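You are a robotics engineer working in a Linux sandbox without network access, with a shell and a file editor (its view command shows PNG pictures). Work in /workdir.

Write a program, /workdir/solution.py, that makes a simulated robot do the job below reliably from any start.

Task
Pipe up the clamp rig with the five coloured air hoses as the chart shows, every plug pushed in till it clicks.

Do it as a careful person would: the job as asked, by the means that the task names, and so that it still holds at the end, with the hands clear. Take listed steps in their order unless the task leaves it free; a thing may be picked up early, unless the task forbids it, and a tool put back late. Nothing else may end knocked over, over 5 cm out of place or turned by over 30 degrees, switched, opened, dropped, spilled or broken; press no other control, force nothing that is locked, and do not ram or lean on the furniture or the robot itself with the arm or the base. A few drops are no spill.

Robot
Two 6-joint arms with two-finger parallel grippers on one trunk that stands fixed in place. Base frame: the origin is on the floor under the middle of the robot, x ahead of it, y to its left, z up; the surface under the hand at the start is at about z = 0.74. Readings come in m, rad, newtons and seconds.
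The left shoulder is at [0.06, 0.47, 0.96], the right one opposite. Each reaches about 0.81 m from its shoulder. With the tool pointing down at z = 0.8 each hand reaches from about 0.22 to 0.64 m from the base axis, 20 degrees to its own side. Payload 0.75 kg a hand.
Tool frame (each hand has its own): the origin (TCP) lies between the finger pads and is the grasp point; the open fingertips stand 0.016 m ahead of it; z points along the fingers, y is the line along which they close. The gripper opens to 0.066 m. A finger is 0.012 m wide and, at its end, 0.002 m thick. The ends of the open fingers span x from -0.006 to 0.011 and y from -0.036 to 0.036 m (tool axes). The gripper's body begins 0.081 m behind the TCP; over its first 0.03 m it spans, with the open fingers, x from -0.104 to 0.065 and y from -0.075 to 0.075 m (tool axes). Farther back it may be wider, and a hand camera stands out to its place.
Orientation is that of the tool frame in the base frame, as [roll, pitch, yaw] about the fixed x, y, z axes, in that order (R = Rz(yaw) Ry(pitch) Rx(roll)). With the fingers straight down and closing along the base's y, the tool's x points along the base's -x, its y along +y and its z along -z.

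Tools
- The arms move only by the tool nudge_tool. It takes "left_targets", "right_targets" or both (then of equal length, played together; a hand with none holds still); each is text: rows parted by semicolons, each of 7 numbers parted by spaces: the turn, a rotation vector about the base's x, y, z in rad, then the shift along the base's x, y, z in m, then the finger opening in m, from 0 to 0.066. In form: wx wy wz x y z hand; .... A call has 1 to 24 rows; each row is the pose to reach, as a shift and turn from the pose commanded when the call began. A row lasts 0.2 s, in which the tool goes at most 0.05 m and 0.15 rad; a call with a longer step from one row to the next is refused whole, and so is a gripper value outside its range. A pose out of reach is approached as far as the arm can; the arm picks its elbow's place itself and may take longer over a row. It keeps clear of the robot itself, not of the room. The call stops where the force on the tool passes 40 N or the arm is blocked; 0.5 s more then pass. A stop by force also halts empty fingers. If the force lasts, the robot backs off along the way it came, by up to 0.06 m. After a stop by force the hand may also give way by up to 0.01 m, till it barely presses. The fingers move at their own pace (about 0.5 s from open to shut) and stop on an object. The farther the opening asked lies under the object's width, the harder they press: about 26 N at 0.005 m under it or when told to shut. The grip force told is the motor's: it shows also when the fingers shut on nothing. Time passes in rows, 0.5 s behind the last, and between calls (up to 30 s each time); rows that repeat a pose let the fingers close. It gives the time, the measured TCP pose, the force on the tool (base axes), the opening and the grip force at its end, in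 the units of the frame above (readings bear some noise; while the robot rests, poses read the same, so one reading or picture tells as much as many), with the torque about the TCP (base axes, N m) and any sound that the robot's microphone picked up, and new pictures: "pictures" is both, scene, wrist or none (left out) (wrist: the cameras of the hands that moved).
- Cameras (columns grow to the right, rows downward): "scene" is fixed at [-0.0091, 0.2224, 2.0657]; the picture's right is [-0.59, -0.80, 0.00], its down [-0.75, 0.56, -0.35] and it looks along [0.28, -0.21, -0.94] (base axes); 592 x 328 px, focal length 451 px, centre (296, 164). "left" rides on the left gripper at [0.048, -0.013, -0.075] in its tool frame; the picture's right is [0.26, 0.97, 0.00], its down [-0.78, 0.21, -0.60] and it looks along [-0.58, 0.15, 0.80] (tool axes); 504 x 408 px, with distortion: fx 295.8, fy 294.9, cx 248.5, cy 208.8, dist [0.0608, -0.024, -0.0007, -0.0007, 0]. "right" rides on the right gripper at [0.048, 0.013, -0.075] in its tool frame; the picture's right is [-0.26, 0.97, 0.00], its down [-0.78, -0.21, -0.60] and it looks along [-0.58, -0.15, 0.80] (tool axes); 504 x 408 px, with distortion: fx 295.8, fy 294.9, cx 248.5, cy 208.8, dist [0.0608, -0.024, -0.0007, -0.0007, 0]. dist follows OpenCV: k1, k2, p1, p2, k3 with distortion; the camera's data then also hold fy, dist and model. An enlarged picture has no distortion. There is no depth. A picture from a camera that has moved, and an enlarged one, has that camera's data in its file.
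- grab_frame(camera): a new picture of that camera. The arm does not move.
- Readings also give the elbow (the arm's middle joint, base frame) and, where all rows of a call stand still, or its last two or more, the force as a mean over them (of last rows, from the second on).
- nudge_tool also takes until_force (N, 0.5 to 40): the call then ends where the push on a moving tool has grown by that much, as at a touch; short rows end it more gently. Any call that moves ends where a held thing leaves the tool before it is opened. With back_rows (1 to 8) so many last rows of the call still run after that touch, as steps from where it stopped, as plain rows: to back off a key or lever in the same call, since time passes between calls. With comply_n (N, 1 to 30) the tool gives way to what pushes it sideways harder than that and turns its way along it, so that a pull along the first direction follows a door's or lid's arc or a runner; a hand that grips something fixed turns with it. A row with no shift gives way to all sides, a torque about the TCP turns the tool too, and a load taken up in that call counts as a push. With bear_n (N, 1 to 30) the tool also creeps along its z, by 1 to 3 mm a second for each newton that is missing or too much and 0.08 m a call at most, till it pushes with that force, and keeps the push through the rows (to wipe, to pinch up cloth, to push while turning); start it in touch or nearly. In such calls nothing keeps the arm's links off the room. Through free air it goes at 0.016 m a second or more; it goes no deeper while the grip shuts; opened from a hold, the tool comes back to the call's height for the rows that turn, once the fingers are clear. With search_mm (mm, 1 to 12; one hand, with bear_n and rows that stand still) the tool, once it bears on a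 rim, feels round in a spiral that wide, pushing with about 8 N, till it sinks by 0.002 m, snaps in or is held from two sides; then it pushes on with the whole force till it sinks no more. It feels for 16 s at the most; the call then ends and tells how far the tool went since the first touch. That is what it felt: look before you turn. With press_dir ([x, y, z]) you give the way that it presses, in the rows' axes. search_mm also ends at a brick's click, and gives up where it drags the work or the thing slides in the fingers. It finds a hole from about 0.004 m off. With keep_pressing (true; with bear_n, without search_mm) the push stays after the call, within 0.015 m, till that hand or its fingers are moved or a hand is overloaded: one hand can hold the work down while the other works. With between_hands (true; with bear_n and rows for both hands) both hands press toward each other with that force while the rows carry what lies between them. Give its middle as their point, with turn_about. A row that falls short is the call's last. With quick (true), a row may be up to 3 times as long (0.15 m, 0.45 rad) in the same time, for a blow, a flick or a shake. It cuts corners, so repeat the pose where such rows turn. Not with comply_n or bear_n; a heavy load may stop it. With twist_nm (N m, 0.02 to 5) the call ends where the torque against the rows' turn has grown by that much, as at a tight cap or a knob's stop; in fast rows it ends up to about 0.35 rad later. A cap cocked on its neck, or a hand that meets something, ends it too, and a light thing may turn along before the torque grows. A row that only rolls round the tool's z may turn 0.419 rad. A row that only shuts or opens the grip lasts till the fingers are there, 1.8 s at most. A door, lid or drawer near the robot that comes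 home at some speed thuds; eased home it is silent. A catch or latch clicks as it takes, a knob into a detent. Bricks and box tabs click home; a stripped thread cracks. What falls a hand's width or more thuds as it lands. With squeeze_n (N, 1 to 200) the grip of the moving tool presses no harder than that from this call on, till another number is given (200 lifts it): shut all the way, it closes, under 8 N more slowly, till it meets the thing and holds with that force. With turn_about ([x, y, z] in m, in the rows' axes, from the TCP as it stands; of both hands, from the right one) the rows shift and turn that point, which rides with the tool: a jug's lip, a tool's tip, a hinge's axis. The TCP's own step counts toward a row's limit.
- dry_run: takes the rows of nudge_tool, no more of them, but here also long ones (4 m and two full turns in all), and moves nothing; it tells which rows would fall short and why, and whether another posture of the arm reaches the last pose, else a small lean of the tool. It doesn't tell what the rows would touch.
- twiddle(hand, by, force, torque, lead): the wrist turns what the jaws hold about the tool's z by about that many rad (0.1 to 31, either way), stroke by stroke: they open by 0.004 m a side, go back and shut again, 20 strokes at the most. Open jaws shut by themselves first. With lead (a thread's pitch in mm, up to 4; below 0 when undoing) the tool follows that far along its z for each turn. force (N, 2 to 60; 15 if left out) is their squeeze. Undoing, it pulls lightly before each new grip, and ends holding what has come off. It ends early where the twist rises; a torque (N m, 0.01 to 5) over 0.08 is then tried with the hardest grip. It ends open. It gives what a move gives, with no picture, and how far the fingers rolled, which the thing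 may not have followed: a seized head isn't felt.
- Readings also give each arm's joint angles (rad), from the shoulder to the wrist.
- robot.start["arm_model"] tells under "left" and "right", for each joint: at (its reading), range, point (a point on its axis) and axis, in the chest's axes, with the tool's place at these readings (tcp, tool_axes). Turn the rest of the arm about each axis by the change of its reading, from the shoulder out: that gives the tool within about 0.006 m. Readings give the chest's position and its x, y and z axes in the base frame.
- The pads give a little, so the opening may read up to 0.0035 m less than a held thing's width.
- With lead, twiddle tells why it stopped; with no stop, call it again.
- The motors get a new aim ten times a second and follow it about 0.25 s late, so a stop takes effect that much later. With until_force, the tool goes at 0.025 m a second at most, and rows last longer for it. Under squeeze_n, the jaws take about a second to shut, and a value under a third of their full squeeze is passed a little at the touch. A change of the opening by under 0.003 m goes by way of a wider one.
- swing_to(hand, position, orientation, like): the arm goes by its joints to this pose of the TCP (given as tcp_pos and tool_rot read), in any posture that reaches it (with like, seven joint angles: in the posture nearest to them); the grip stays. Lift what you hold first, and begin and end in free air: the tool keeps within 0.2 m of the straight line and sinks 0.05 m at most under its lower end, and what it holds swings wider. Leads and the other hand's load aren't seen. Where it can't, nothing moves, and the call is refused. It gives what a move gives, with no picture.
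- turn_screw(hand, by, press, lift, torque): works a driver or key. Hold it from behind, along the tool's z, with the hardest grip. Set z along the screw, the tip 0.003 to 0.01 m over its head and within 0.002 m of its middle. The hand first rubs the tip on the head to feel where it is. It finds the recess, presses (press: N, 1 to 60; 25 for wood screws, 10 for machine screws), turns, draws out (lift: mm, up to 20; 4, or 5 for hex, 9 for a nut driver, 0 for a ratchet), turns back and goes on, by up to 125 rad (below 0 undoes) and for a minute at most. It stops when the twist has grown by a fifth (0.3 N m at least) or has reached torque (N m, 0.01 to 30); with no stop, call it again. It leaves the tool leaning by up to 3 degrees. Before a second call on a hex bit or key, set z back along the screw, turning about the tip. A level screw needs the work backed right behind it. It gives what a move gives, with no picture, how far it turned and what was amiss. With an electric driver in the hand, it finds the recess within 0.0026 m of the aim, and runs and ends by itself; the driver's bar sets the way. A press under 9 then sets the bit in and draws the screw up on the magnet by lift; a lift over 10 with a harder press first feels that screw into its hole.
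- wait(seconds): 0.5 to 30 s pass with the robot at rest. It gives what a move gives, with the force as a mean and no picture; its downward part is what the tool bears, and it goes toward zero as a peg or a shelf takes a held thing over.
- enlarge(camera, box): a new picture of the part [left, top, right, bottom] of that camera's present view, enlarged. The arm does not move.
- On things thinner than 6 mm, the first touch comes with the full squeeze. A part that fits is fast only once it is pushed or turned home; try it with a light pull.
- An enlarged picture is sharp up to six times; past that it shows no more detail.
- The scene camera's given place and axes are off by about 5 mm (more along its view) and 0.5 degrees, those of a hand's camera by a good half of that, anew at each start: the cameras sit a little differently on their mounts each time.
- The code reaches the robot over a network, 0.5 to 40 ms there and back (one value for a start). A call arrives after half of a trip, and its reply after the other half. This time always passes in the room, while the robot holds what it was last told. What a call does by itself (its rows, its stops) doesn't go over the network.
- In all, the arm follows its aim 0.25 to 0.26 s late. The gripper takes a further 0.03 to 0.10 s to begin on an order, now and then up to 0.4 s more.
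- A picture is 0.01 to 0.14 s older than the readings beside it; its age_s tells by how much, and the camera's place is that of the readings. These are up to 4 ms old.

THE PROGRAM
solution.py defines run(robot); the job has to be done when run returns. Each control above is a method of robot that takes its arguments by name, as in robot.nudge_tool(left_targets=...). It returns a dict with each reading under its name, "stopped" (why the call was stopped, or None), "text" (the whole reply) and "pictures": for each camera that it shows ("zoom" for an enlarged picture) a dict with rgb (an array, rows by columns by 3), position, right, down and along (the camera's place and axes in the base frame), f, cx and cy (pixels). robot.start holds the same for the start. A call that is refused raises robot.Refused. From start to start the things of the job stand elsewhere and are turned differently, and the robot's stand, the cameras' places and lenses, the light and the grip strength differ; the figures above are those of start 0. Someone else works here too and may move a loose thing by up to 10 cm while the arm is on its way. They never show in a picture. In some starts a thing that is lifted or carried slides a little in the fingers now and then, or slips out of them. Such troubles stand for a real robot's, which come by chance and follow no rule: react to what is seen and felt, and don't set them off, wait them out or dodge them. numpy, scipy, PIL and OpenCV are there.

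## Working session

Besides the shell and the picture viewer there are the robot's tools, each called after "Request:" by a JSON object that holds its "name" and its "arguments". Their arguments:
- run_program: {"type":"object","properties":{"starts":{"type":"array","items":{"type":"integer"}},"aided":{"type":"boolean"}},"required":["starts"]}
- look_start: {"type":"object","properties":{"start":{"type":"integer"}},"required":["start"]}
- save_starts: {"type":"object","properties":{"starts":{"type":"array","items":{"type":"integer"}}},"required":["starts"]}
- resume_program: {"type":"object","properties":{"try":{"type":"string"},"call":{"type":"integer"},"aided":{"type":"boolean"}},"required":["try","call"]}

Start 0 reads:
t: 0.0
left_tcp_pos: [0.3434, 0.0868, 0.9781]
left_tool_rot: [3.129, -0.007, -3.142]
left_force: [-0.4, 0.2, 1.0]
left_ft_torque: [0.01, 0.02, 0.0]
left_width: 0.0659
left_finger_force: 0.1
left_joint angles: [0.934, 0.436, 0.0, 1.23, 0.0, 1.489, 0.934]
left_elbow: [0.1668, 0.3246, 1.2068]
right_tcp_pos: [0.3556, -0.2209, 1.0745]
right_tool_rot: [-3.134, -0.009, -3.14]
right_force: [-0.6, -0.2, -1.2]
right_ft_torque: [0.01, 0.01, 0.0]
right_width: 0.066
right_finger_force: 0.0
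right_joint angles: [0.7, 0.101, 0.0, 1.398, 0.0, 1.655, 0.698]
right_elbow: [0.1294, -0.4129, 1.2515]
chest position: [-0.0001, 0.0, 0.9602]
chest axes: [[1.0, 0.0004, 0.0], [-0.0004, 1.0, 0.0], [0.0, 0.0, 1.0]]
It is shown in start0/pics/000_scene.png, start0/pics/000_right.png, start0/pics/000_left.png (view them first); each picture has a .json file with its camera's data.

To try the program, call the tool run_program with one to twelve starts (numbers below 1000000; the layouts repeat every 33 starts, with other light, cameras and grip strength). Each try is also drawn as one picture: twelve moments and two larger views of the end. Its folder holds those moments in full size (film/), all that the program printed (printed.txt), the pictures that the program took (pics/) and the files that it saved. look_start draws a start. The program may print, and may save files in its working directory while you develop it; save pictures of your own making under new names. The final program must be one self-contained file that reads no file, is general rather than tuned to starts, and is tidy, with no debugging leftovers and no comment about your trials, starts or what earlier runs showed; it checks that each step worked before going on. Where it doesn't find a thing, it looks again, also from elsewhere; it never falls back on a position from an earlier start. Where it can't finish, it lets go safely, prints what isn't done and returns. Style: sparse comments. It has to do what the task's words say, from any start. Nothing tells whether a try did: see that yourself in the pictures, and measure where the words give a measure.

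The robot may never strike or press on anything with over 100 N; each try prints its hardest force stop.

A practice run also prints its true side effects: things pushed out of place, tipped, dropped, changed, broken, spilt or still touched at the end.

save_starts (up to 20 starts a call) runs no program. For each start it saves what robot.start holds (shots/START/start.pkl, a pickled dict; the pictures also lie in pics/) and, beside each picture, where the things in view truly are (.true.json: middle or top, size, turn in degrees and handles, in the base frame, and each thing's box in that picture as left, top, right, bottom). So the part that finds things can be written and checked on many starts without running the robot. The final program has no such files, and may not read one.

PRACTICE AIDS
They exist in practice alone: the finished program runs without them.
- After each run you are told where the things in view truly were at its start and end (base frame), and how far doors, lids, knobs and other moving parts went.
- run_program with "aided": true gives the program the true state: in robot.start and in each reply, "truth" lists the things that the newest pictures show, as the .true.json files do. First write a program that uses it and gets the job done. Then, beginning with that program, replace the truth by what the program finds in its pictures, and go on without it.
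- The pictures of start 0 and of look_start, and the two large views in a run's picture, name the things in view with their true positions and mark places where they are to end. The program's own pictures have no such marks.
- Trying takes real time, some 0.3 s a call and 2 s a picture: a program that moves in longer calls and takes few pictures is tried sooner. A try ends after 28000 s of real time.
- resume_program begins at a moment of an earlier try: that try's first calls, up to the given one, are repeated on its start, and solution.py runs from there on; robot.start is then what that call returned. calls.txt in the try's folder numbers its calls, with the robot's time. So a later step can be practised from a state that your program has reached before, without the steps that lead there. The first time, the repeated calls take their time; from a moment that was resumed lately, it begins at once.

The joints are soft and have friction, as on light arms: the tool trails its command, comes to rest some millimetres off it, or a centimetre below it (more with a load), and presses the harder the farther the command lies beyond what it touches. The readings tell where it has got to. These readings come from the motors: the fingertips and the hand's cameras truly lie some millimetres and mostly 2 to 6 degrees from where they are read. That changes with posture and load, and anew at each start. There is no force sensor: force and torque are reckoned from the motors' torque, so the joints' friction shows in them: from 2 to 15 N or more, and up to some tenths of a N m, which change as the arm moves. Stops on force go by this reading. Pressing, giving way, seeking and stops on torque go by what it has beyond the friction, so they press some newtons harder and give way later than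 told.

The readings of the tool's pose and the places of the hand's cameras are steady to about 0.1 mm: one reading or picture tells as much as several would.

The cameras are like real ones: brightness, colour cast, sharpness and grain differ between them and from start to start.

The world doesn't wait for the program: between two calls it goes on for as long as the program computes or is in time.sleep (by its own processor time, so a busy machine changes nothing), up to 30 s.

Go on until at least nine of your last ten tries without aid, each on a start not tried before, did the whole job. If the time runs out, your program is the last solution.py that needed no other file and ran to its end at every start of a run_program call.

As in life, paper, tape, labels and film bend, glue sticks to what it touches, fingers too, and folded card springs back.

```bash
cd /workdir; ls -laR . | head -50; cat start0/pics/*.json; nproc; free -g; python3 -V; python3 -c "import cv2, scipy, numpy; print(cv2.__version__, scipy.__version__, numpy.__version__)"
```

```text
.:
total 16
drwxr-xr-x  4 agent agent 4096 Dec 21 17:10 .
drwxr-xr-x 22 root  root  4096 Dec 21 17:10 ..
drwxr-xr-x  2 agent agent 4096 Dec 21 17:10 pics
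drwxr-xr-x  3 agent agent 4096 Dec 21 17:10 start0

./pics:
total 8
drwxr-xr-x 2 agent agent 4096 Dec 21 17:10 .
drwxr-xr-x 4 agent agent 4096 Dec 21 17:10 ..

./start0:
total 12
drwxr-xr-x 3 agent agent 4096 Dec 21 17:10 .
drwxr-xr-x 4 agent agent 4096 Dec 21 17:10 ..
drwxr-xr-x 2 agent agent 4096 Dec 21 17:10 pics

./start0/pics:
total 840
drwxr-xr-x 2 agent agent   4096 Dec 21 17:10 .
drwxr-xr-x 3 agent agent   4096 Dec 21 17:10 ..
-rw-r--r-- 1 agent agent    277 Jan  1  1970 000_left.json
-rw-r--r-- 1 agent agent 271180 Jan  1  1970 000_left.png
-rw-r--r-- 1 agent agent    280 Jan  1  1970 000_right.json
-rw-r--r-- 1 agent agent 261686 Jan  1  1970 000_right.png
-rw-r--r-- 1 agent agent    199 Jan  1  1970 000_scene.json
-rw-r--r-- 1 agent agent 300591 Jan  1  1970 000_scene.png
{"position": [0.2958, 0.0723, 1.0522], "right": [-0.2556, 0.9667, 0.0119], "down": [0.7796, 0.1988, 0.5939], "along": [0.5718, 0.1611, -0.8044], "f": 295.8, "cx": 248.5, "cy": 208.8, "fy": 294.9, "dist": [0.0608, -0.024, -0.0007, -0.0007, 0], "model": "radial", "age_s": 0.042}{"position": [0.3085, -0.2071, 1.1505], "right": [0.2545, 0.9671, -0.0104], "down": [0.7804, -0.1991, 0.5928], "along": [0.5712, -0.1589, -0.8053], "f": 295.8, "cx": 248.5, "cy": 208.8, "fy": 294.9, "dist": [0.0608, -0.024, -0.0007, -0.0007, 0], "model": "radial", "age_s": 0.045}{"position": [-0.0091, 0.2224, 2.0657], "right": [-0.594, -0.8045, 0.0], "down": [-0.7547, 0.5572, -0.3464], "along": [0.2787, -0.2058, -0.9381], "f": 450.6, "cx": 296.0, "cy": 164.0, "age_s": 0.097}2
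               total        used        free      shared  buff/cache   available
Mem:               3           0           3           0           0           3
Swap:              0           0           0
Python 3.13.15
4.12.0 1.16.1 2.3.5
```

View /workdir/start0/pics/000_scene.png

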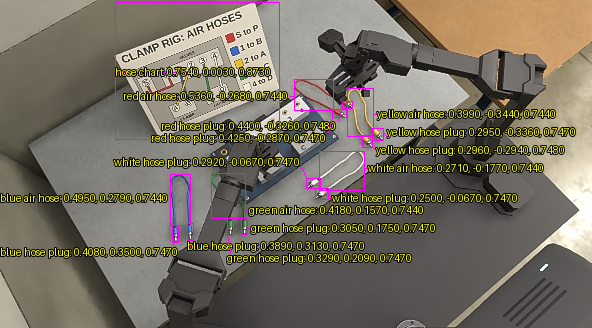

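View /workdir/start0/pics/000_right.png

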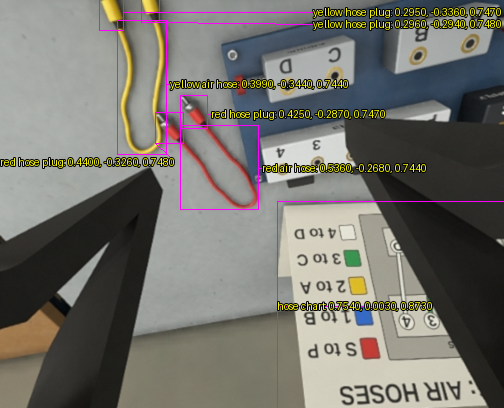

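View /workdir/start0/pics/000_left.png

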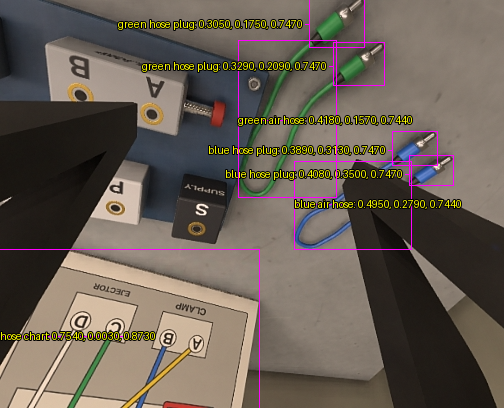

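Request:
{"name": "save_starts", "arguments": {"starts": [0,1,2,3,4,5,6,7,8,9,10,11,12,13,14,15,16,17,18,19]}}

```text
shots/0: start.pkl, pics/000_scene.true.json, pics/000_right.true.json, pics/000_left.true.json
shots/1: start.pkl, pics/000_scene.true.json, pics/000_right.true.json, pics/000_left.true.json
shots/2: start.pkl, pics/000_scene.true.json, pics/000_right.true.json, pics/000_left.true.json
shots/3: start.pkl, pics/000_scene.true.json, pics/000_right.true.json, pics/000_left.true.json
shots/4: start.pkl, pics/000_scene.true.json, pics/000_right.true.json, pics/000_left.true.json
shots/5: start.pkl, pics/000_scene.true.json, pics/000_right.true.json, pics/000_left.true.json
shots/6: start.pkl, pics/000_scene.true.json, pics/000_right.true.json, pics/000_left.true.json
shots/7: start.pkl, pics/000_scene.true.json, pics/000_right.true.json, pics/000_left.true.json
shots/8: start.pkl, pics/000_scene.true.json, pics/000_right.true.json, pics/000_left.true.json
shots/9: start.pkl, pics/000_scene.true.json, pics/000_right.true.json, pics/000_left.true.json
shots/10: start.pkl, pics/000_scene.true.json, pics/000_right.true.json, pics/000_left.true.json
shots/11: start.pkl, pics/000_scene.true.json, pics/000_right.true.json, pics/000_left.true.json
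shots/12: start.pkl, pics/000_scene.true.json, pics/000_right.true.json, pics/000_left.true.json
shots/13: start.pkl, pics/000_scene.true.json, pics/000_right.true.json, pics/000_left.true.json
shots/14: start.pkl, pics/000_scene.true.json, pics/000_right.true.json, pics/000_left.true.json
shots/15: start.pkl, pics/000_scene.true.json, pics/000_right.true.json, pics/000_left.true.json
shots/16: start.pkl, pics/000_scene.true.json, pics/000_right.true.json, pics/000_left.true.json
shots/17: start.pkl, pics/000_scene.true.json, pics/000_right.true.json, pics/000_left.true.json
shots/18: start.pkl, pics/000_scene.true.json, pics/000_right.true.json, pics/000_left.true.json
shots/19: start.pkl, pics/000_scene.true.json, pics/000_right.true.json, pics/000_left.true.json
```

Request:
{"name": "look_start", "arguments": {"start": 1}}

```text
t: 0.0
left_tcp_pos: [0.3783, 0.179, 0.9842]
left_tool_rot: [3.134, -0.009, -3.141]
left_force: [0.2, 0.8, -0.8]
left_ft_torque: [0.02, 0.0, 0.0]
left_width: 0.0661
left_finger_force: 0.0
left_joint angles: [0.742, 0.271, 0.0, 1.464, 0.0, 1.419, 0.74]
left_elbow: [0.16, 0.3782, 1.2328]
right_tcp_pos: [0.3309, -0.1265, 1.0164]
right_tool_rot: [-3.131, -0.006, -3.14]
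right_force: [-0.6, -1.1, 0.1]
right_ft_torque: [0.04, -0.05, -0.01]
right_width: 0.066
right_finger_force: 0.0
right_joint angles: [0.904, 0.279, 0.0, 1.342, -0.002, 1.531, 0.902]
right_elbow: [0.1459, -0.3601, 1.2333]
chest position: [-0.0001, -0.0001, 0.9601]
chest axes: [[1.0, 0.0, 0.0], [0.0, 1.0, 0.0], [0.0, 0.0, 1.0]]
pictures: runs/002_start1/pics/000_scene.png, runs/002_start1/pics/000_right.png, runs/002_start1/pics/000_left.png
```

Request:
{"name": "save_starts", "arguments": {"starts": [20,21,22,23,24,25,26,27,28,29,30,31,32]}}

```text
shots/20: start.pkl, pics/000_scene.true.json, pics/000_right.true.json, pics/000_left.true.json
shots/21: start.pkl, pics/000_scene.true.json, pics/000_right.true.json, pics/000_left.true.json
shots/22: start.pkl, pics/000_scene.true.json, pics/000_right.true.json, pics/000_left.true.json
shots/23: start.pkl, pics/000_scene.true.json, pics/000_right.true.json, pics/000_left.true.json
shots/24: start.pkl, pics/000_scene.true.json, pics/000_right.true.json, pics/000_left.true.json
shots/25: start.pkl, pics/000_scene.true.json, pics/000_right.true.json, pics/000_left.true.json
shots/26: start.pkl, pics/000_scene.true.json, pics/000_right.true.json, pics/000_left.true.json
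shots/27: start.pkl, pics/000_scene.true.json, pics/000_right.true.json, pics/000_left.true.json
shots/28: start.pkl, pics/000_scene.true.json, pics/000_right.true.json, pics/000_left.true.json
shots/29: start.pkl, pics/000_scene.true.json, pics/000_right.true.json, pics/000_left.true.json
shots/30: start.pkl, pics/000_scene.true.json, pics/000_right.true.json, pics/000_left.true.json
shots/31: start.pkl, pics/000_scene.true.json, pics/000_right.true.json, pics/000_left.true.json
shots/32: start.pkl, pics/000_scene.true.json, pics/000_right.true.json, pics/000_left.true.json
```

```bash
cd /workdir; ls shots/0 shots/0/pics; cat shots/0/pics/000_scene.true.json; echo; python3 -c "
import pickle
d=pickle.load(open('shots/0/start.pkl','rb'))
for k,v in d.items():
    if k=='pictures':
        for c,p in v.items(): print(c,{a:(b if a!='rgb' else b.shape) for a,b in p.items()})
    else: print(k,':',v)
"
```

```text
shots/0:
pics
start.pkl

shots/0/pics:
000_left.json
000_left.png
000_left.true.json
000_right.json
000_right.png
000_right.true.json
000_scene.json
000_scene.png
000_scene.true.json
{"time_s": 0.0, "things": [{"name": "red air hose", "centre": [0.536, -0.268, 0.744], "corners": [[0.449, -0.277, 0.747], [0.465, -0.316, 0.747], [0.606, -0.256, 0.743], [0.599, -0.231, 0.743]], "top_z": 0.747, "box": [294, 79, 333, 110]}, {"name": "red hose plug", "centre": [0.44, -0.326, 0.748], "size": [0.015, 0.017, 0.04], "yaw": -154.0, "tilt": 90, "foot_top_z": [0.74, 0.755], "box": [342, 101, 352, 108]}, {"name": "red hose plug", "centre": [0.425, -0.287, 0.747], "size": [0.015, 0.017, 0.04], "yaw": -158.0, "tilt": 90, "foot_top_z": [0.74, 0.755], "box": [332, 109, 346, 117]}, {"name": "blue air hose", "centre": [0.495, 0.279, 0.744], "corners": [[0.412, 0.3, 0.747], [0.551,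 0.236, 0.743], [0.564, 0.265, 0.743], [0.431, 0.337, 0.747]], "top_z": 0.747, "box": [170, 174, 190, 225]}, {"name": "blue hose plug", "centre": [0.389, 0.313, 0.747], "size": [0.015, 0.017, 0.04], "yaw": 151.0, "tilt": 90, "foot_top_z": [0.74, 0.755], "box": [187, 223, 193, 240]}, {"name": "blue hose plug", "centre": [0.408, 0.35, 0.747], "size": [0.015, 0.017, 0.04], "yaw": 153.0, "tilt": 90, "foot_top_z": [0.74, 0.755], "box": [172, 225, 178, 242]}, {"name": "yellow air hose", "centre": [0.399, -0.344, 0.744], "corners": [[0.321, -0.337, 0.747], [0.46, -0.388, 0.743], [0.471, -0.363, 0.743], [0.322, -0.295, 0.747]], "top_z": 0.747, "box": [347, 88, 373, 136]}, {"name": "yellow hose plug", "centre": [0.295, -0.336, 0.747], "size": [0.015, 0.017, 0.04], "yaw": -180.0, "tilt": 90, "foot_top_z": [0.74, 0.755], "box": [372, 128, 383, 140]}, {"name": "yellow hose plug", "centre": [0.296, -0.294, 0.748], "size": [0.015, 0.017, 0.04], "yaw": 178.0, "tilt": 90, "foot_top_z": [0.74, 0.755], "box": [362, 135, 372, 147]}, {"name": "green air hose", "centre": [0.418, 0.157, 0.744], "corners": [[0.326, 0.16, 0.747], [0.484, 0.137, 0.743], [0.497, 0.163, 0.743], [0.35, 0.194, 0.747]], "top_z": 0.747, "box": [211, 173, 245, 218]}, {"name": "green hose plug", "centre": [0.305, 0.175, 0.747], "size": [0.015, 0.017, 0.04], "yaw": 146.0, "tilt": 90, "foot_top_z": [0.74, 0.755], "box": [241, 218, 247, 234]}, {"name": "green hose plug", "centre": [0.329, 0.209, 0.747], "size": [0.015, 0.017, 0.04], "yaw": 144.0, "tilt": 90, "foot_top_z": [0.74, 0.755], "box": [227, 218, 233, 235]}, {"name": "white air hose", "centre": [0.271, -0.177, 0.744], "corners": [[0.25, -0.093, 0.747], [0.259, -0.247, 0.743], [0.293, -0.247, 0.743], [0.292, -0.093, 0.747]], "top_z": 0.747, "box": [319, 151, 364, 190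]}, {"name": "white hose plug", "centre": [0.25, -0.067, 0.747], "size": [0.015, 0.017, 0.04], "yaw": 89.0, "tilt": 90, "foot_top_z": [0.74, 0.755], "box": [315, 188, 328, 199]}, {"name": "white hose plug", "centre": [0.292, -0.067, 0.747], "size": [0.015, 0.017, 0.04], "yaw": 91.0, "tilt": 90, "foot_top_z": [0.74, 0.755], "box": [306, 178, 320, 188]}, {"name": "hose chart", "centre": [0.754, 0.003, 0.873], "size": [0.42, 0.193, 0.265], "yaw": -101.0, "tilt": 0, "foot_top_z": [0.74, 1.005], "box": [115, 2, 279, 139]}]}
stopped : None
text : t: 0.0
left_tcp_pos: [0.3434, 0.0868, 0.9781]
left_tool_rot: [3.129, -0.007, -3.142]
left_force: [-0.4, 0.2, 1.0]
left_ft_torque: [0.01, 0.02, 0.0]
left_width: 0.0659
left_finger_force: 0.1
left_joint angles: [0.934, 0.436, 0.0, 1.23, 0.0, 1.489, 0.934]
left_elbow: [0.1668, 0.3246, 1.2068]
right_tcp_pos: [0.3556, -0.2209, 1.0745]
right_tool_rot: [-3.134, -0.009, -3.14]
right_force: [-0.6, -0.2, -1.2]
right_ft_torque: [0.01, 0.01, 0.0]
right_width: 0.066
right_finger_force: 0.0
right_joint angles: [0.7, 0.101, 0.0, 1.398, 0.0, 1.655, 0.698]
right_elbow: [0.1294, -0.4129, 1.2515]
chest position: [-0.0001, 0.0, 0.9602]
chest axes: [[1.0, 0.0004, 0.0], [-0.0004, 1.0, 0.0], [0.0, 0.0, 1.0]]
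t : 0.0
left_tcp_pos : [0.3434, 0.0868, 0.9781]
left_tool_rot : [3.129, -0.007, -3.142]
left_force : [-0.4, 0.2, 1.0]
left_ft_torque : [0.01, 0.02, 0.0]
left_width : 0.0659
left_finger_force : 0.1
left_joint angles : [0.934, 0.436, 0.0, 1.23, 0.0, 1.489, 0.934]
left_elbow : [0.1668, 0.3246, 1.2068]
right_tcp_pos : [0.3556, -0.2209, 1.0745]
right_tool_rot : [-3.134, -0.009, -3.14]
right_force : [-0.6, -0.2, -1.2]
right_ft_torque : [0.01, 0.01, 0.0]
right_width : 0.066
right_finger_force : 0.0
right_joint angles : [0.7, 0.101, 0.0, 1.398, 0.0, 1.655, 0.698]
right_elbow : [0.1294, -0.4129, 1.2515]
chest position : [-0.0001, 0.0, 0.9602]
chest axes : [[1.0, 0.0004, 0.0], [-0.0004, 1.0, 0.0], [0.0, 0.0, 1.0]]
scene {'position': array([-0.0091,  0.2224,  2.0657]), 'right': array([-0.594 , -0.8045,  0.    ]), 'down': array([-0.7547,  0.5572, -0.3464]), 'along': array([ 0.2787, -0.2058, -0.9381]), 'f': 450.6, 'cx': 296.0, 'cy': 164.0, 'age_s': 0.097, 'rgb': (328, 592, 3)}
right {'position': array([ 0.3085, -0.2071,  1.1505]), 'right': array([ 0.2545,  0.9671, -0.0104]), 'down': array([ 0.7804, -0.1991,  0.5928]), 'along': array([ 0.5712, -0.1589, -0.8053]), 'f': 295.8, 'cx': 248.5, 'cy': 208.8, 'fy': 294.9, 'dist': array([ 0.0608, -0.024 , -0.0007, -0.0007,  0.    ]), 'model': 'radial', 'age_s': 0.045, 'rgb': (408, 504, 3)}
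left {'position': array([0.2958, 0.0723, 1.0522]), 'right': array([-0.2556,  0.9667,  0.0119]), 'down': array([0.7796, 0.1988, 0.5939]), 'along': array([ 0.5718,  0.1611, -0.8044]), 'f': 295.8, 'cx': 248.5, 'cy': 208.8, 'fy': 294.9, 'dist': array([ 0.0608, -0.024 , -0.0007, -0.0007,  0.    ]), 'model': 'radial', 'age_s': 0.042, 'rgb': (408, 504, 3)}
arm_model : {'left': {'at': [0.93427, 0.43686, 0.0, 1.22993, -0.00052, 1.48894, 0.93305], 'range': [[-3.05433, 3.05433], [-1.81514, 1.22173], [0.0, 0.0], [0.03491, 3.10669], [-3.05433, 3.05433], [-1.8326, 2.19911], [-3.05433, 3.05433]], 'point': [[0.06, 0.47, -0.048], [0.06, 0.47, 0.0], [0.06, 0.47, 0.0], [0.1675, 0.3245, 0.2466], [0.2858, 0.1644, 0.2274], [0.345, 0.0844, 0.2178], [0.3442, 0.0856, 0.1131]], 'axis': [[0.0, 0.0, -1.0], [0.8042, 0.5944, 0.0], [0.0, 0.0, 0.0], [0.8042, 0.5944, 0.0], [-0.5916, 0.8005, 0.0959], [0.8042, 0.5943, 0.0005], [0.0081, -0.0117, 0.9999]], 'slides': [False, False, False, False, False, False, False], 'tcp': [0.3435, 0.0867, 0.0181], 'tool_axes': [[-1.0, 0.0004, 0.0073], [0.0005, 0.9999, 0.0117], [-0.0073, 0.0117, -0.9999]]}, 'right': {'at': [0.70058, 0.10123, 0.0, 1.39731, -0.00017, 1.65475, 0.69848], 'range': [[-3.05433, 3.05433], [-1.81514, 1.22173], [0.0, 0.0], [0.03491, 3.10669], [-3.05433, 3.05433], [-1.8326, 2.19911], [-3.05433, 3.05433]], 'point': [[0.06, -0.47, -0.0481], [0.06, -0.47, 0.0], [0.06, -0.47, 0.0], [0.1285, -0.4123, 0.2924], [0.281, -0.2837, 0.3069], [0.3572, -0.2194, 0.3141], [0.3563, -0.2202, 0.2094]], 'axis': [[0.0, 0.0, 1.0], [-0.6447, 0.7644, 0.0], [0.0, 0.0, 0.0], [-0.6447, 0.7644, 0.0], [0.7625, 0.643, 0.0722], [-0.6447, 0.7645, -0.0003], [-0.0087, -0.0077, -0.9999]], 'slides': [False, False, False, False, False, False, False], 'tcp': [0.3555, -0.2209, 0.1144], 'tool_axes':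 [[-1.0, -0.0012, 0.008], [-0.0013, 1.0, -0.0077], [-0.0079, -0.0077, -0.9999]]}}
```

```bash
cd /workdir; mkdir -p dev/v; cat > dev/sheet.py <<'E'
import pickle,numpy as np,cv2,sys
def sheet(ims,cols,out):
    h=max(i.shape[0] for i in ims); w=max(i.shape[1] for i in ims)
    rows=(len(ims)+cols-1)//cols
    S=np.zeros((rows*h,cols*w,3),np.uint8)
    for k,i in enumerate(ims):
        S[k//cols*h:k//cols*h+i.shape[0],k%cols*w:k%cols*w+i.shape[1]]=i
    cv2.imwrite(out,S[...,::-1])
if __name__=='__main__':
    for a in range(0,33,12):
        ims=[]
        for s in range(a,min(a+12,33)):
            d=pickle.load(open(f'shots/{s}/start.pkl','rb'))
            im=d['pictures']['scene']['rgb'].copy()
            cv2.putText(im,str(s),(5,25),0,0.9,(255,255,0),2)
            ims.append(im)
        sheet(ims,3,f'dev/v/scenes{a}.png')
E
python3 dev/sheet.py
```

```text
(no output)
```

View /workdir/dev/v/scenes0.png

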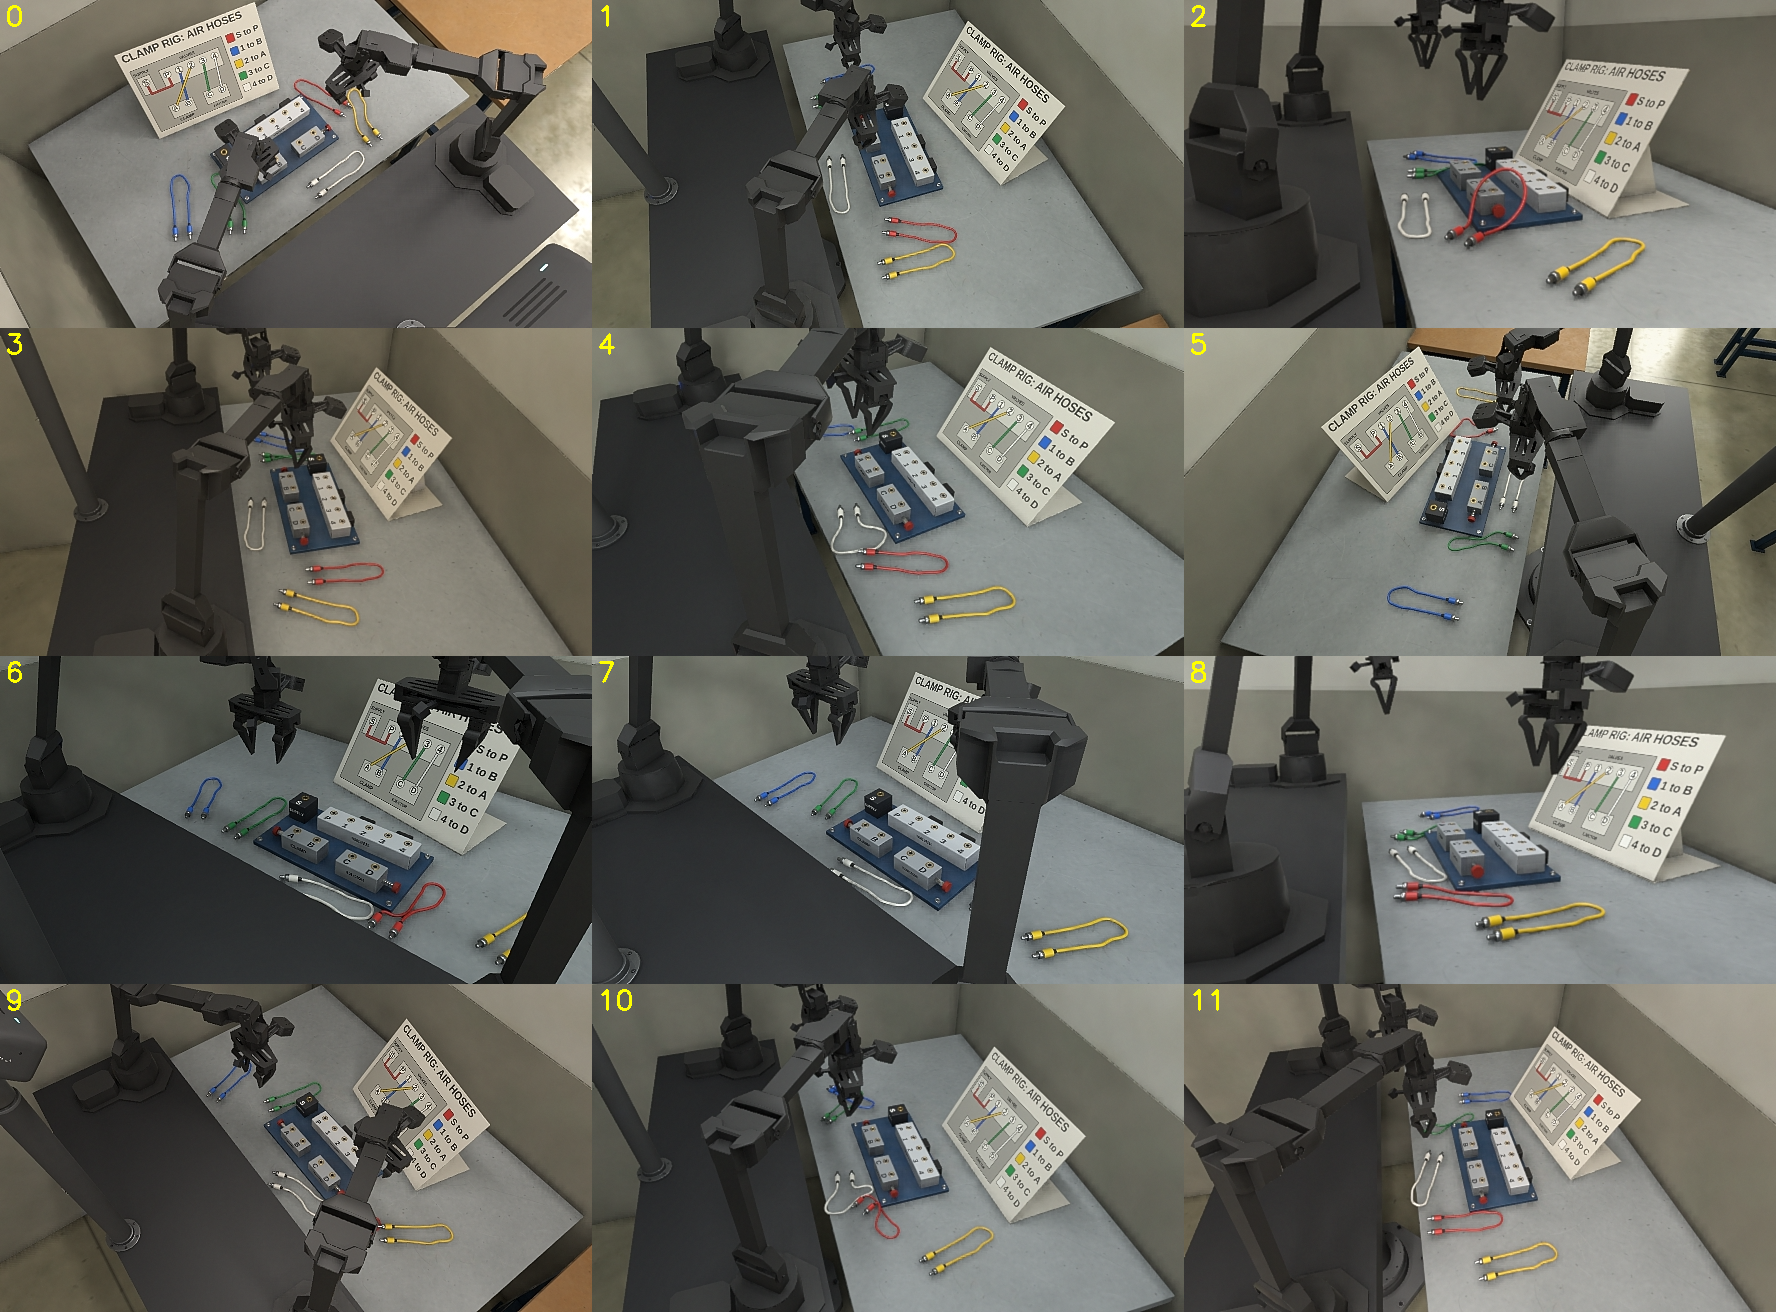

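View /workdir/dev/v/scenes12.png

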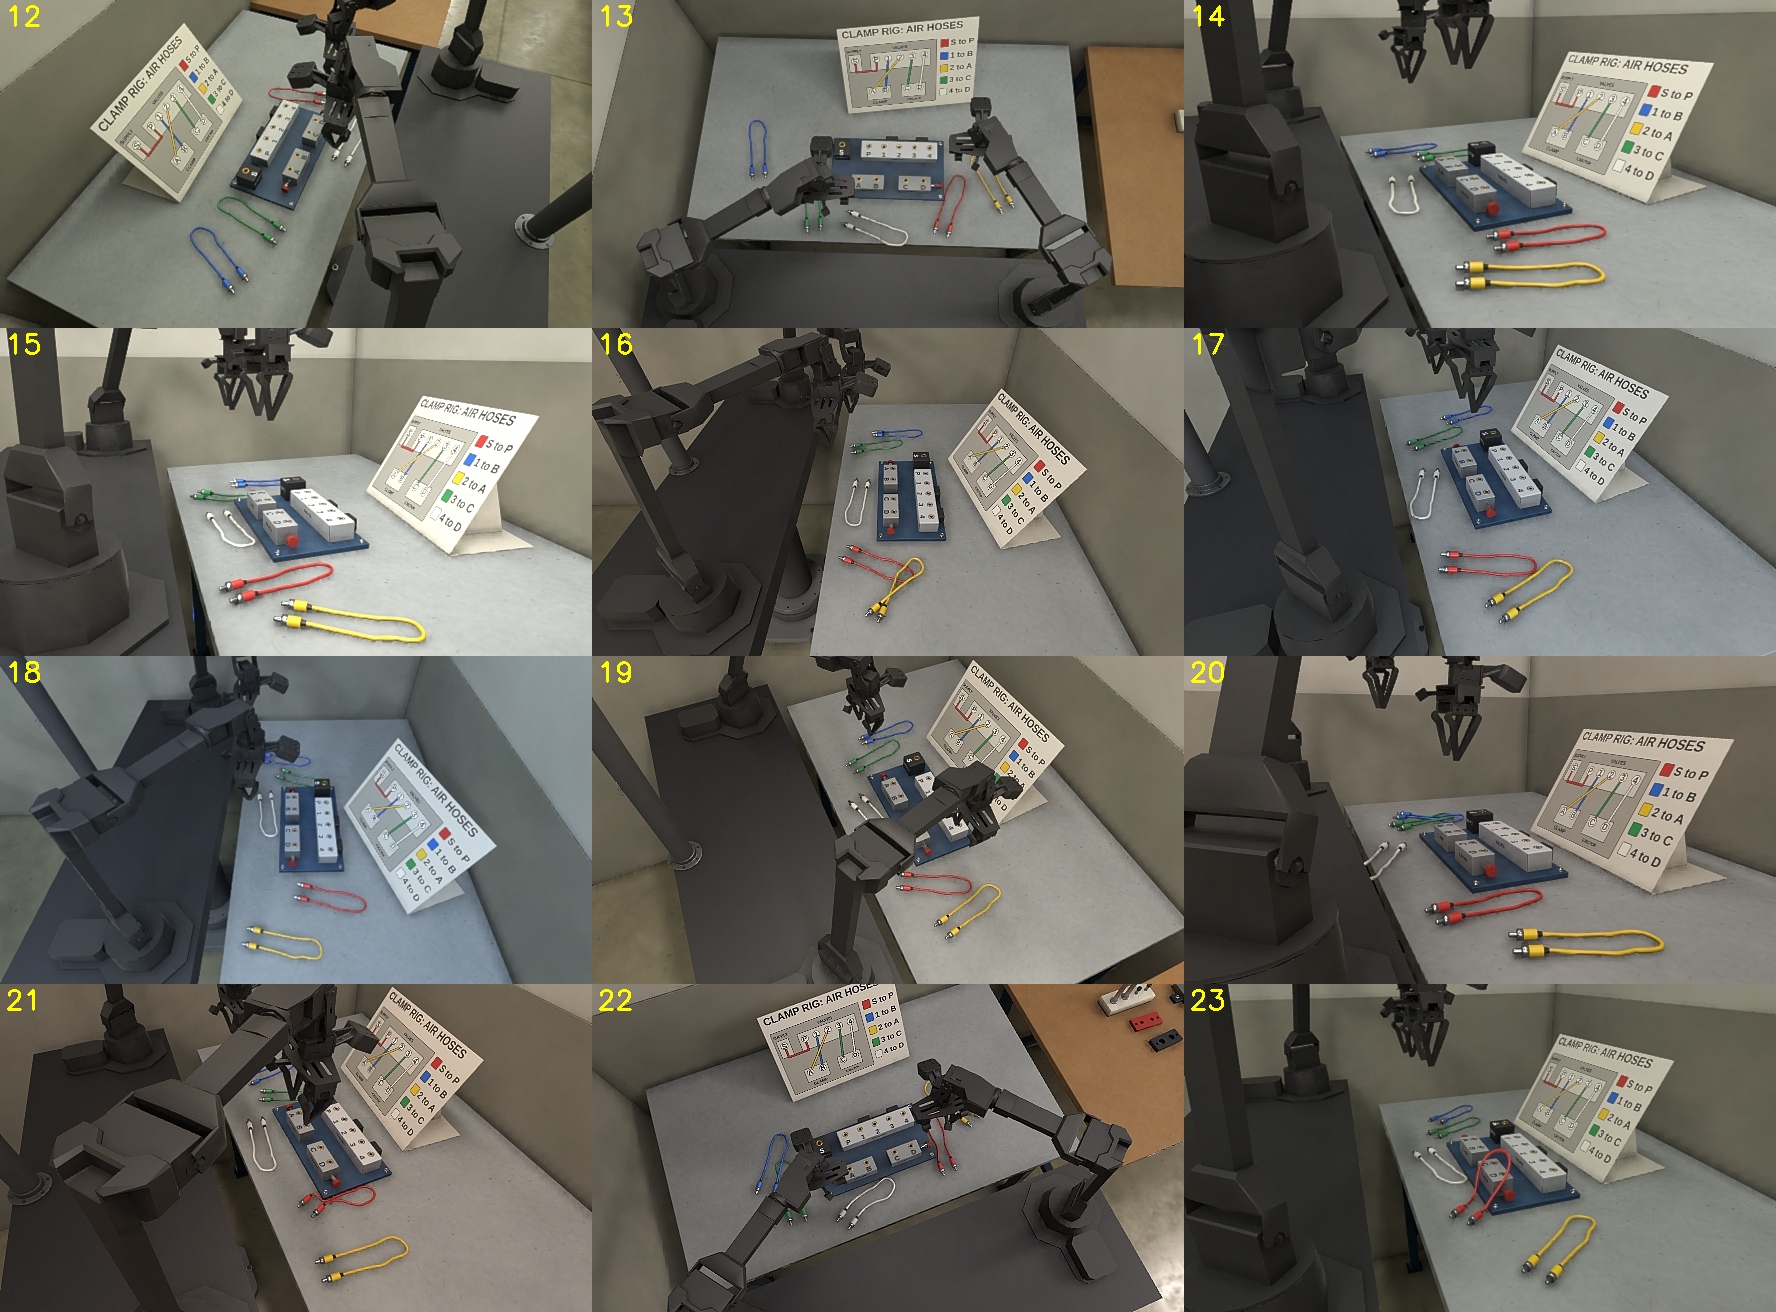

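View /workdir/dev/v/scenes24.png

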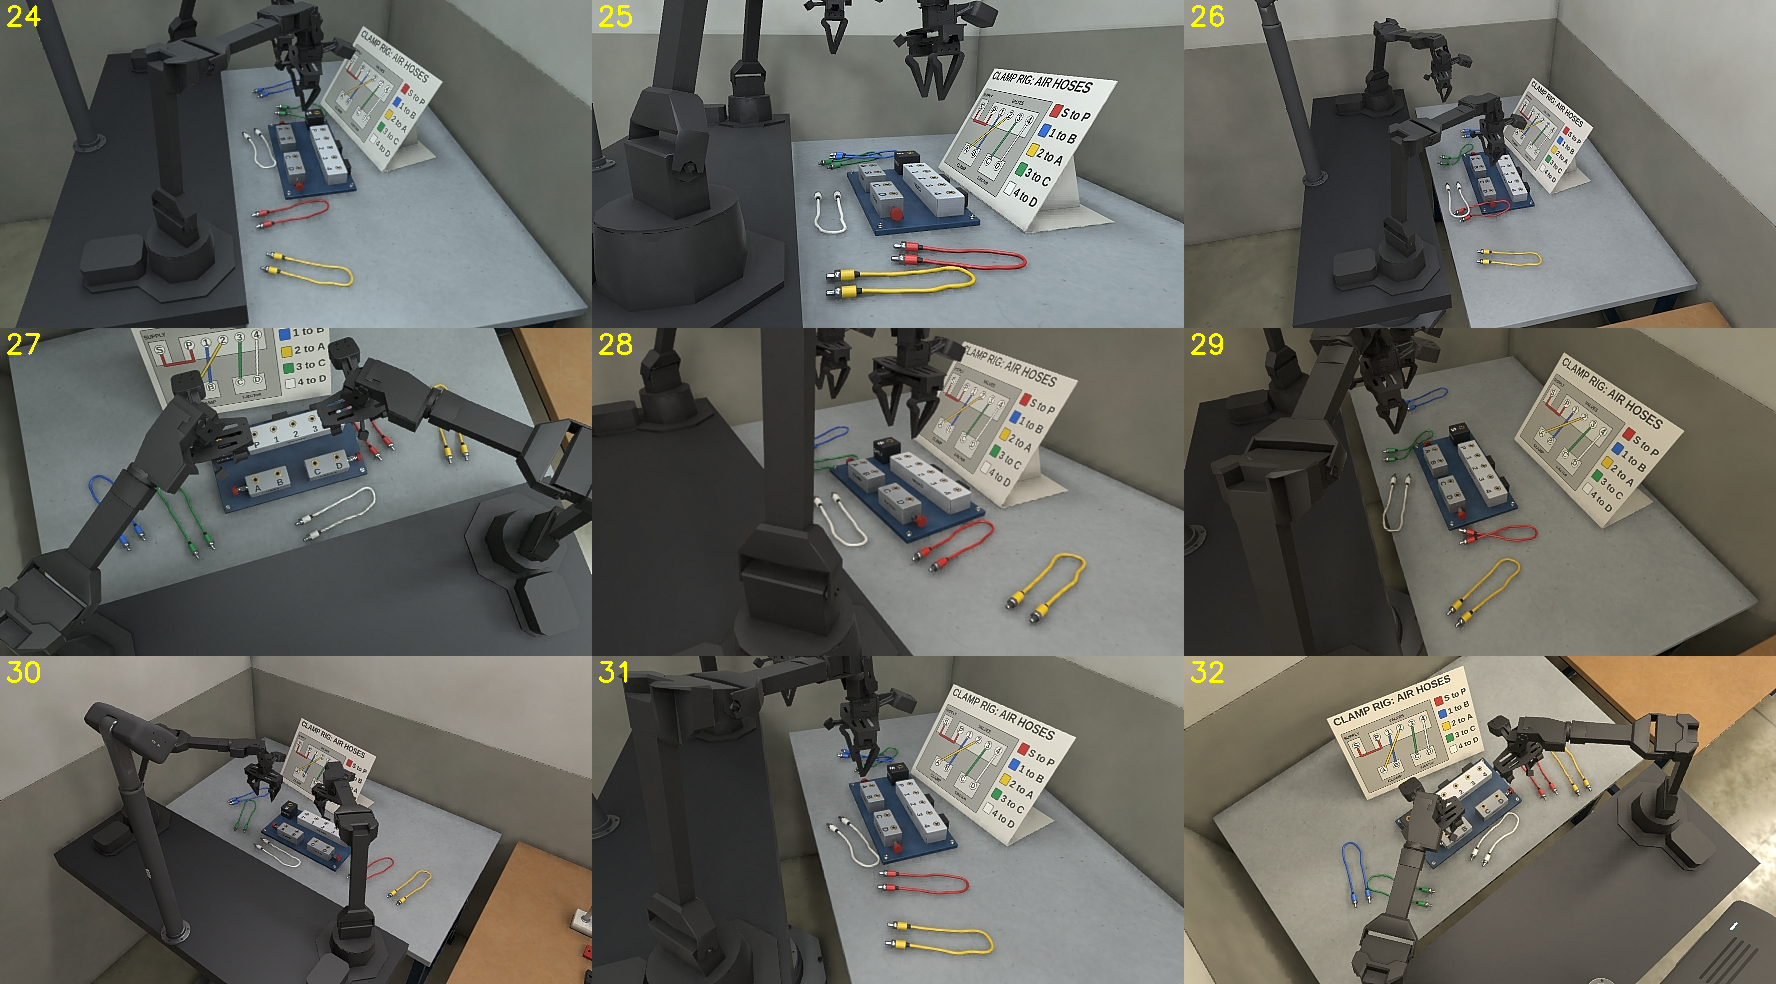

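```bash
cd /workdir; python3 - <<'E'
import json,numpy as np
for s in range(33):
    th={}
    for c in ['scene','left','right']:
        for t in json.load(open(f'shots/{s}/pics/000_{c}.true.json'))['things']:
            th[(t['name'],tuple(t['centre']))]=t
    o=[]
    for col in ['blue','green','white','red','yellow']:
        o.append(col[0]+':'+' '.join('(%d,%d,%d|%d,%d)'%(*[round(1000*x) for x in t['centre'][:2]],round(1000*t['centre'][2]-740),t['yaw'],t['tilt']) for (n,_),t in th.items() if n==col+' hose plug'))
    ch=[t for (n,_),t in th.items() if n=='hose chart'][0]
    print(s,' '.join(o),ch['centre'],ch['yaw'], set(n for n,_ in th if 'hose' not in n))
E
```

```text
0 b:(389,313,7|151,90) (408,350,7|153,90) g:(305,175,7|146,90) (329,209,7|144,90) w:(250,-67,7|89,90) (292,-67,7|91,90) r:(440,-326,8|-154,90) (425,-287,7|-158,90) y:(295,-336,7|-180,90) (296,-294,8|178,90) [0.754, 0.003, 0.873] -101.0 set()Traceback (most recent call last):
  File "<stdin>", line 10, in <module>
IndexError: list index out of range
```

```bash
cd /workdir; python3 - <<'E'
import json,numpy as np
for s in range(33):
    th={}
    for c in ['scene','left','right']:
        for t in json.load(open(f'shots/{s}/pics/000_{c}.true.json'))['things']:
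            th[(t['name'],tuple(t['centre']))]=t
    o=[]
    for col in ['blue','green','white','red','yellow']:
        o.append(col[0]+':'+' '.join('(%d,%d,%d|%d,%d)'%(*[round(1000*x) for x in t['centre'][:2]],round(1000*t['centre'][2]-740),t['yaw'],t['tilt']) for (n,_),t in th.items() if n==col+' hose plug'))
    ch=[(t['centre'],t['yaw']) for (n,_),t in th.items() if 'chart' in n]
    print(s,' '.join(o),ch, set(n for n,_ in th if 'hose' not in n))
E
```

```text
0 b:(389,313,7|151,90) (408,350,7|153,90) g:(305,175,7|146,90) (329,209,7|144,90) w:(250,-67,7|89,90) (292,-67,7|91,90) r:(440,-326,8|-154,90) (425,-287,7|-158,90) y:(295,-336,7|-180,90) (296,-294,8|178,90) [([0.754, 0.003, 0.873], -101.0)] set()
1 b:(339,330,7|-168,90) (330,371,7|-167,90) g: w:(260,22,7|79,90) (301,15,7|80,90) r:(360,-271,7|153,90) (379,-234,7|154,90) y:(321,-390,7|178,90) (322,-348,7|179,90) [] set()
2 b:(320,292,7|144,90) (344,326,7|144,90) g:(308,113,8|-13,90) (315,155,7|172,90) w:(263,-30,7|81,90) (304,-37,7|81,90) r:(341,-266,8|147,91) (316,-233,8|147,91) y:(439,-446,7|-152,90) (419,-409,7|-151,90) [([0.687, -0.024, 0.873], -87.0)] set()
3 b:(287,358,7|148,90) (311,391,7|155,90) g:(300,232,10|26,98) (305,267,8|141,90) w:(229,42,7|78,90) (270,33,7|79,90) r:(356,-286,7|175,90) (360,-244,7|176,90) y:(258,-340,7|152,90) (277,-303,7|153,90) [] set()
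4 b:(270,295,7|150,90) (291,332,7|149,90) g:(447,184,7|-180,90) (447,226,7|170,90) w:(281,-78,7|73,90) (321,-90,7|68,90) r:(268,-258,7|150,90) (288,-224,8|91,90) y:(332,-428,7|163,90) (344,-388,7|164,90) [] set()
5 b:(381,330,7|-180,90) (380,372,7|-178,90) g:(272,103,7|174,90) (277,144,7|172,90) w:(284,3,7|87,90) (326,2,7|89,90) r:(449,-334,7|-141,90) (426,-299,8|-140,90) y:(429,-487,7|175,90) (432,-445,7|176,90) [([0.71, -0.144, 0.873], -108.0)] set()
6 b:(320,305,7|-148,90) (297,340,7|-147,90) g:(313,173,7|178,90) (314,215,7|179,90) w:(265,-13,7|117,90) r:(272,-258,7|-176,90) (269,-216,7|178,90) y:(333,-436,7|160,90) (348,-397,7|161,90) [([0.701, -0.089, 0.873], -103.0)] set()
7 b:(287,339,7|-173,90) (281,380,7|-171,90) g:(364,180,7|-159,90) (348,219,7|-157,90) w:(231,5,7|102,90) (272,14,7|103,90) r:(381,-315,7|-170,90) (374,-274,7|-169,90) y:(360,-433,7|149,90) (381,-398,7|149,90) [] set()
8 b:(410,285,7|-155,90) (392,323,7|-154,90) g:(294,116,7|101,90) (319,149,8|-39,89) w:(272,3,7|102,90) (313,13,7|104,90) r:(271,-234,7|170,90) (279,-192,7|169,90) y:(384,-400,7|-173,90) (379,-358,7|-172,90) [([0.771, -0.059, 0.873], -79.0)] set()
9 b:(254,307,7|-161,90) (239,346,7|-160,90) g:(372,163,7|168,90) (381,204,7|168,90) w:(214,-71,7|128,90) (248,-46,7|126,90) r: y:(373,-395,7|141,90) (395,-362,9|92,92) [([0.688, -0.147, 0.873], -103.0)] set()
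10 b:(331,335,8|-58,83) (347,347,7|134,90) g:(301,168,8|131,90) (283,189,8|145,91) w:(269,-85,7|79,90) (310,-94,7|83,90) r:(323,-231,8|33,88) (301,-198,8|-143,90) y:(433,-458,7|-165,90) (422,-417,7|-164,90) [] set()
11 b:(480,245,7|175,90) (483,287,7|177,90) g:(316,114,8|161,90) (333,152,7|154,90) w:(320,6,7|65,90) (358,-10,7|67,90) r:(308,-271,7|175,90) (312,-229,7|175,90) y:(417,-417,7|-177,90) (415,-375,7|-176,90) [] set()
12 b:(404,342,7|154,90) (422,380,7|155,90) g:(373,190,7|168,90) (381,232,7|169,90) w:(273,-81,7|83,90) (315,-86,7|84,90) r:(442,-322,7|-168,90) (433,-281,7|-167,90) y:(342,-483,7|150,90) (363,-447,7|151,90) [] set()
13 b:(437,344,7|-172,90) (430,385,7|-170,90) g:(271,152,7|-174,90) (266,193,7|-172,90) w:(272,69,7|69,90) (312,55,7|71,90) r:(263,-245,7|164,90) (275,-205,7|164,90) y:(361,-439,7|-152,90) (341,-402,7|-152,90) [([0.772, -0.107, 0.873], -82.0)] set()
14 b:(289,290,7|-172,90) (282,332,7|-170,90) g:(396,202,7|-177,90) (392,244,7|-175,90) w:(283,75,7|78,90) (324,67,7|80,90) r:(382,-311,7|173,90) (387,-270,7|174,90) y:(293,-384,7|160,90) (307,-345,7|161,90) [] set()
15 b:(400,264,7|174,90) (404,306,7|176,90) g:(274,192,7|145,90) (299,226,7|144,90) w:(284,38,7|95,90) (325,42,7|97,90) r:(276,-342,7|-167,90) (267,-301,7|-167,90) y:(323,-422,7|147,90) (346,-387,7|148,90) [] set()
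16 b:(401,306,7|177,90) (399,327,7|-173,90) g:(323,192,7|-164,90) (316,233,7|-161,90) w:(334,18,7|82,90) (375,13,7|84,90) r:(327,-295,7|158,90) (345,-258,7|157,90) y:(426,-453,9|76,94) (404,-441,8|-139,86) [] set()
17 b:(439,294,7|-162,90) (426,334,7|-161,90) g:(296,162,7|-160,90) (280,201,7|-158,90) w:(284,30,7|69,90) (324,15,7|70,90) r:(269,-333,7|161,90) (283,-293,7|161,90) y:(347,-474,7|-161,90) (333,-434,7|-160,90) [([0.742, -0.007, 0.873], -81.0)] set()
18 b:(289,278,7|173,90) (293,320,7|175,90) g:(352,188,7|151,90) (372,225,7|151,90) w:(282,89,7|96,90) (324,95,7|98,90) r:(424,-317,7|166,90) (434,-277,7|166,90) y:(287,-447,7|168,90) (296,-406,7|169,90) [] set()
19 b:(420,276,7|179,90) (418,302,7|-174,90) g:(344,167,7|-167,90) (334,208,7|-165,90) w:(276,44,7|108,90) (316,57,7|108,90) r:(297,-278,7|152,90) (317,-241,7|152,90) y:(354,-446,7|-167,90) (344,-405,7|-166,90) [([0.727, 0.014, 0.873], -86.0)] set()
20 b:(352,420,9|37,85) (372,456,8|66,91) g:(340,307,8|23,86) (326,353,8|129,91) w:(266,177,7|21,90) (302,156,7|59,90) r:(288,-215,7|-174,90) (283,-173,7|-173,90) y:(357,-335,7|161,90) (370,-295,7|162,90) [([0.741, -0.04, 0.873], -89.0)] set()
21 b:(401,284,7|-166,90) (390,324,7|-165,90) g:(405,186,7|155,90) (423,224,7|155,90) w:(326,99,7|79,90) (367,92,7|81,90) r:(381,-256,7|-154,90) (363,-218,7|-143,90) y:(338,-414,7|175,90) (342,-372,7|176,90) [] set()
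22 b:(443,271,8|-32,86) (470,317,7|158,90) g:(339,211,7|178,90) (345,256,7|173,90) w:(261,88,7|125,90) (295,111,7|124,90) r:(318,-269,7|179,90) (318,-227,7|176,90) y:(449,-404,7|-154,90) (431,-366,7|-153,90) [] set()
23 b:(444,303,7|-142,90) (417,336,7|-141,90) g:(411,191,7|-151,90) (390,228,7|-149,90) w:(320,91,7|103,90) (361,101,7|105,90) r:(370,-237,8|38,90) (345,-203,8|-140,90) y:(439,-424,7|-145,90) (415,-389,7|-144,90) [] set()
24 b:(317,333,7|-160,90) (302,373,7|-158,90) g:(361,200,7|163,90) (373,241,7|158,90) w:(233,88,7|112,90) (272,104,7|112,90) r:(240,-318,7|-171,90) (233,-276,7|-170,90) y:(235,-458,7|156,90) (252,-420,7|156,90) [([0.651, 0.057, 0.873], -78.0)] set()
25 b:(300,293,8|42,86) (307,330,8|100,91) g:(284,203,8|127,90) (264,246,8|129,91) w:(226,-18,7|86,90) (268,-20,7|87,90) r:(334,-333,7|161,90) (348,-293,7|162,90) y:(229,-399,7|175,90) (233,-357,7|175,90) [([0.661, -0.07, 0.873], -89.0)] set()
26 b:(411,265,7|177,90) (413,307,7|179,90) g:(272,95,8|160,90) (287,134,7|154,90) w:(267,-53,7|81,90) (309,-54,8|86,90) r:(293,-240,8|174,90) (279,-201,7|-157,90) y:(309,-442,7|164,90) (320,-402,7|165,90) [] set()
27 b:(319,335,7|-162,90) (306,375,7|-160,90) g:(253,181,7|-165,90) (242,221,7|-163,90) w:(201,-52,7|100,90) (242,-44,7|102,90) r:(368,-305,7|-158,90) (352,-266,7|-159,90) y:(294,-477,7|175,90) (298,-435,7|176,90) [([0.652, -0.006, 0.873], -96.0)] set()
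28 b:(369,274,7|-156,90) (351,312,7|-154,90) g:(269,165,7|173,90) (277,206,7|173,90) w:(273,2,7|83,90) (315,-3,7|84,90) r:(366,-319,7|-168,90) (358,-278,7|-168,90) y:(429,-496,7|-165,90) (418,-455,7|-164,90) [([0.724, -0.031, 0.873], -97.0)] set()
29 b:(405,439,7|-162,90) (392,478,7|-160,90) g:(274,197,8|168,90) (285,238,7|163,90) w:(271,108,7|66,90) (310,92,7|68,90) r:(390,-180,8|-178,90) (399,-152,10|-46,98) y:(309,-365,7|-157,90) (300,-333,7|-152,90) [] set()
30 b:(429,342,7|154,90) (439,361,7|162,90) g:(336,193,7|-155,90) (318,229,7|-154,90) w:(288,89,7|87,90) (330,87,7|88,90) r:(361,-329,7|159,90) (376,-290,7|160,90) y:(373,-491,7|166,90) (384,-450,7|167,90) [([0.746, 0.068, 0.873], -100.0)] set()
31 b:(430,309,9|43,97) (448,340,8|42,90) g:(472,195,8|125,91) (463,210,8|101,87) w:(319,-58,7|119,90) (356,-39,7|118,90) r:(395,-303,7|159,90) (410,-264,7|160,90) y:(369,-444,7|156,90) (386,-405,7|157,90) [([0.766, -0.038, 0.873], -75.0)] set()
32 b:(414,330,7|164,90) (429,369,7|158,90) g:(317,180,7|-140,90) (290,212,7|-140,90) w:(279,-12,7|117,90) (317,7,7|116,90) r:(325,-336,7|169,90) (333,-295,7|170,90) y:(264,-430,7|165,90) (275,-390,7|166,90) [([0.721, -0.07, 0.873], -103.0)] set()
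```

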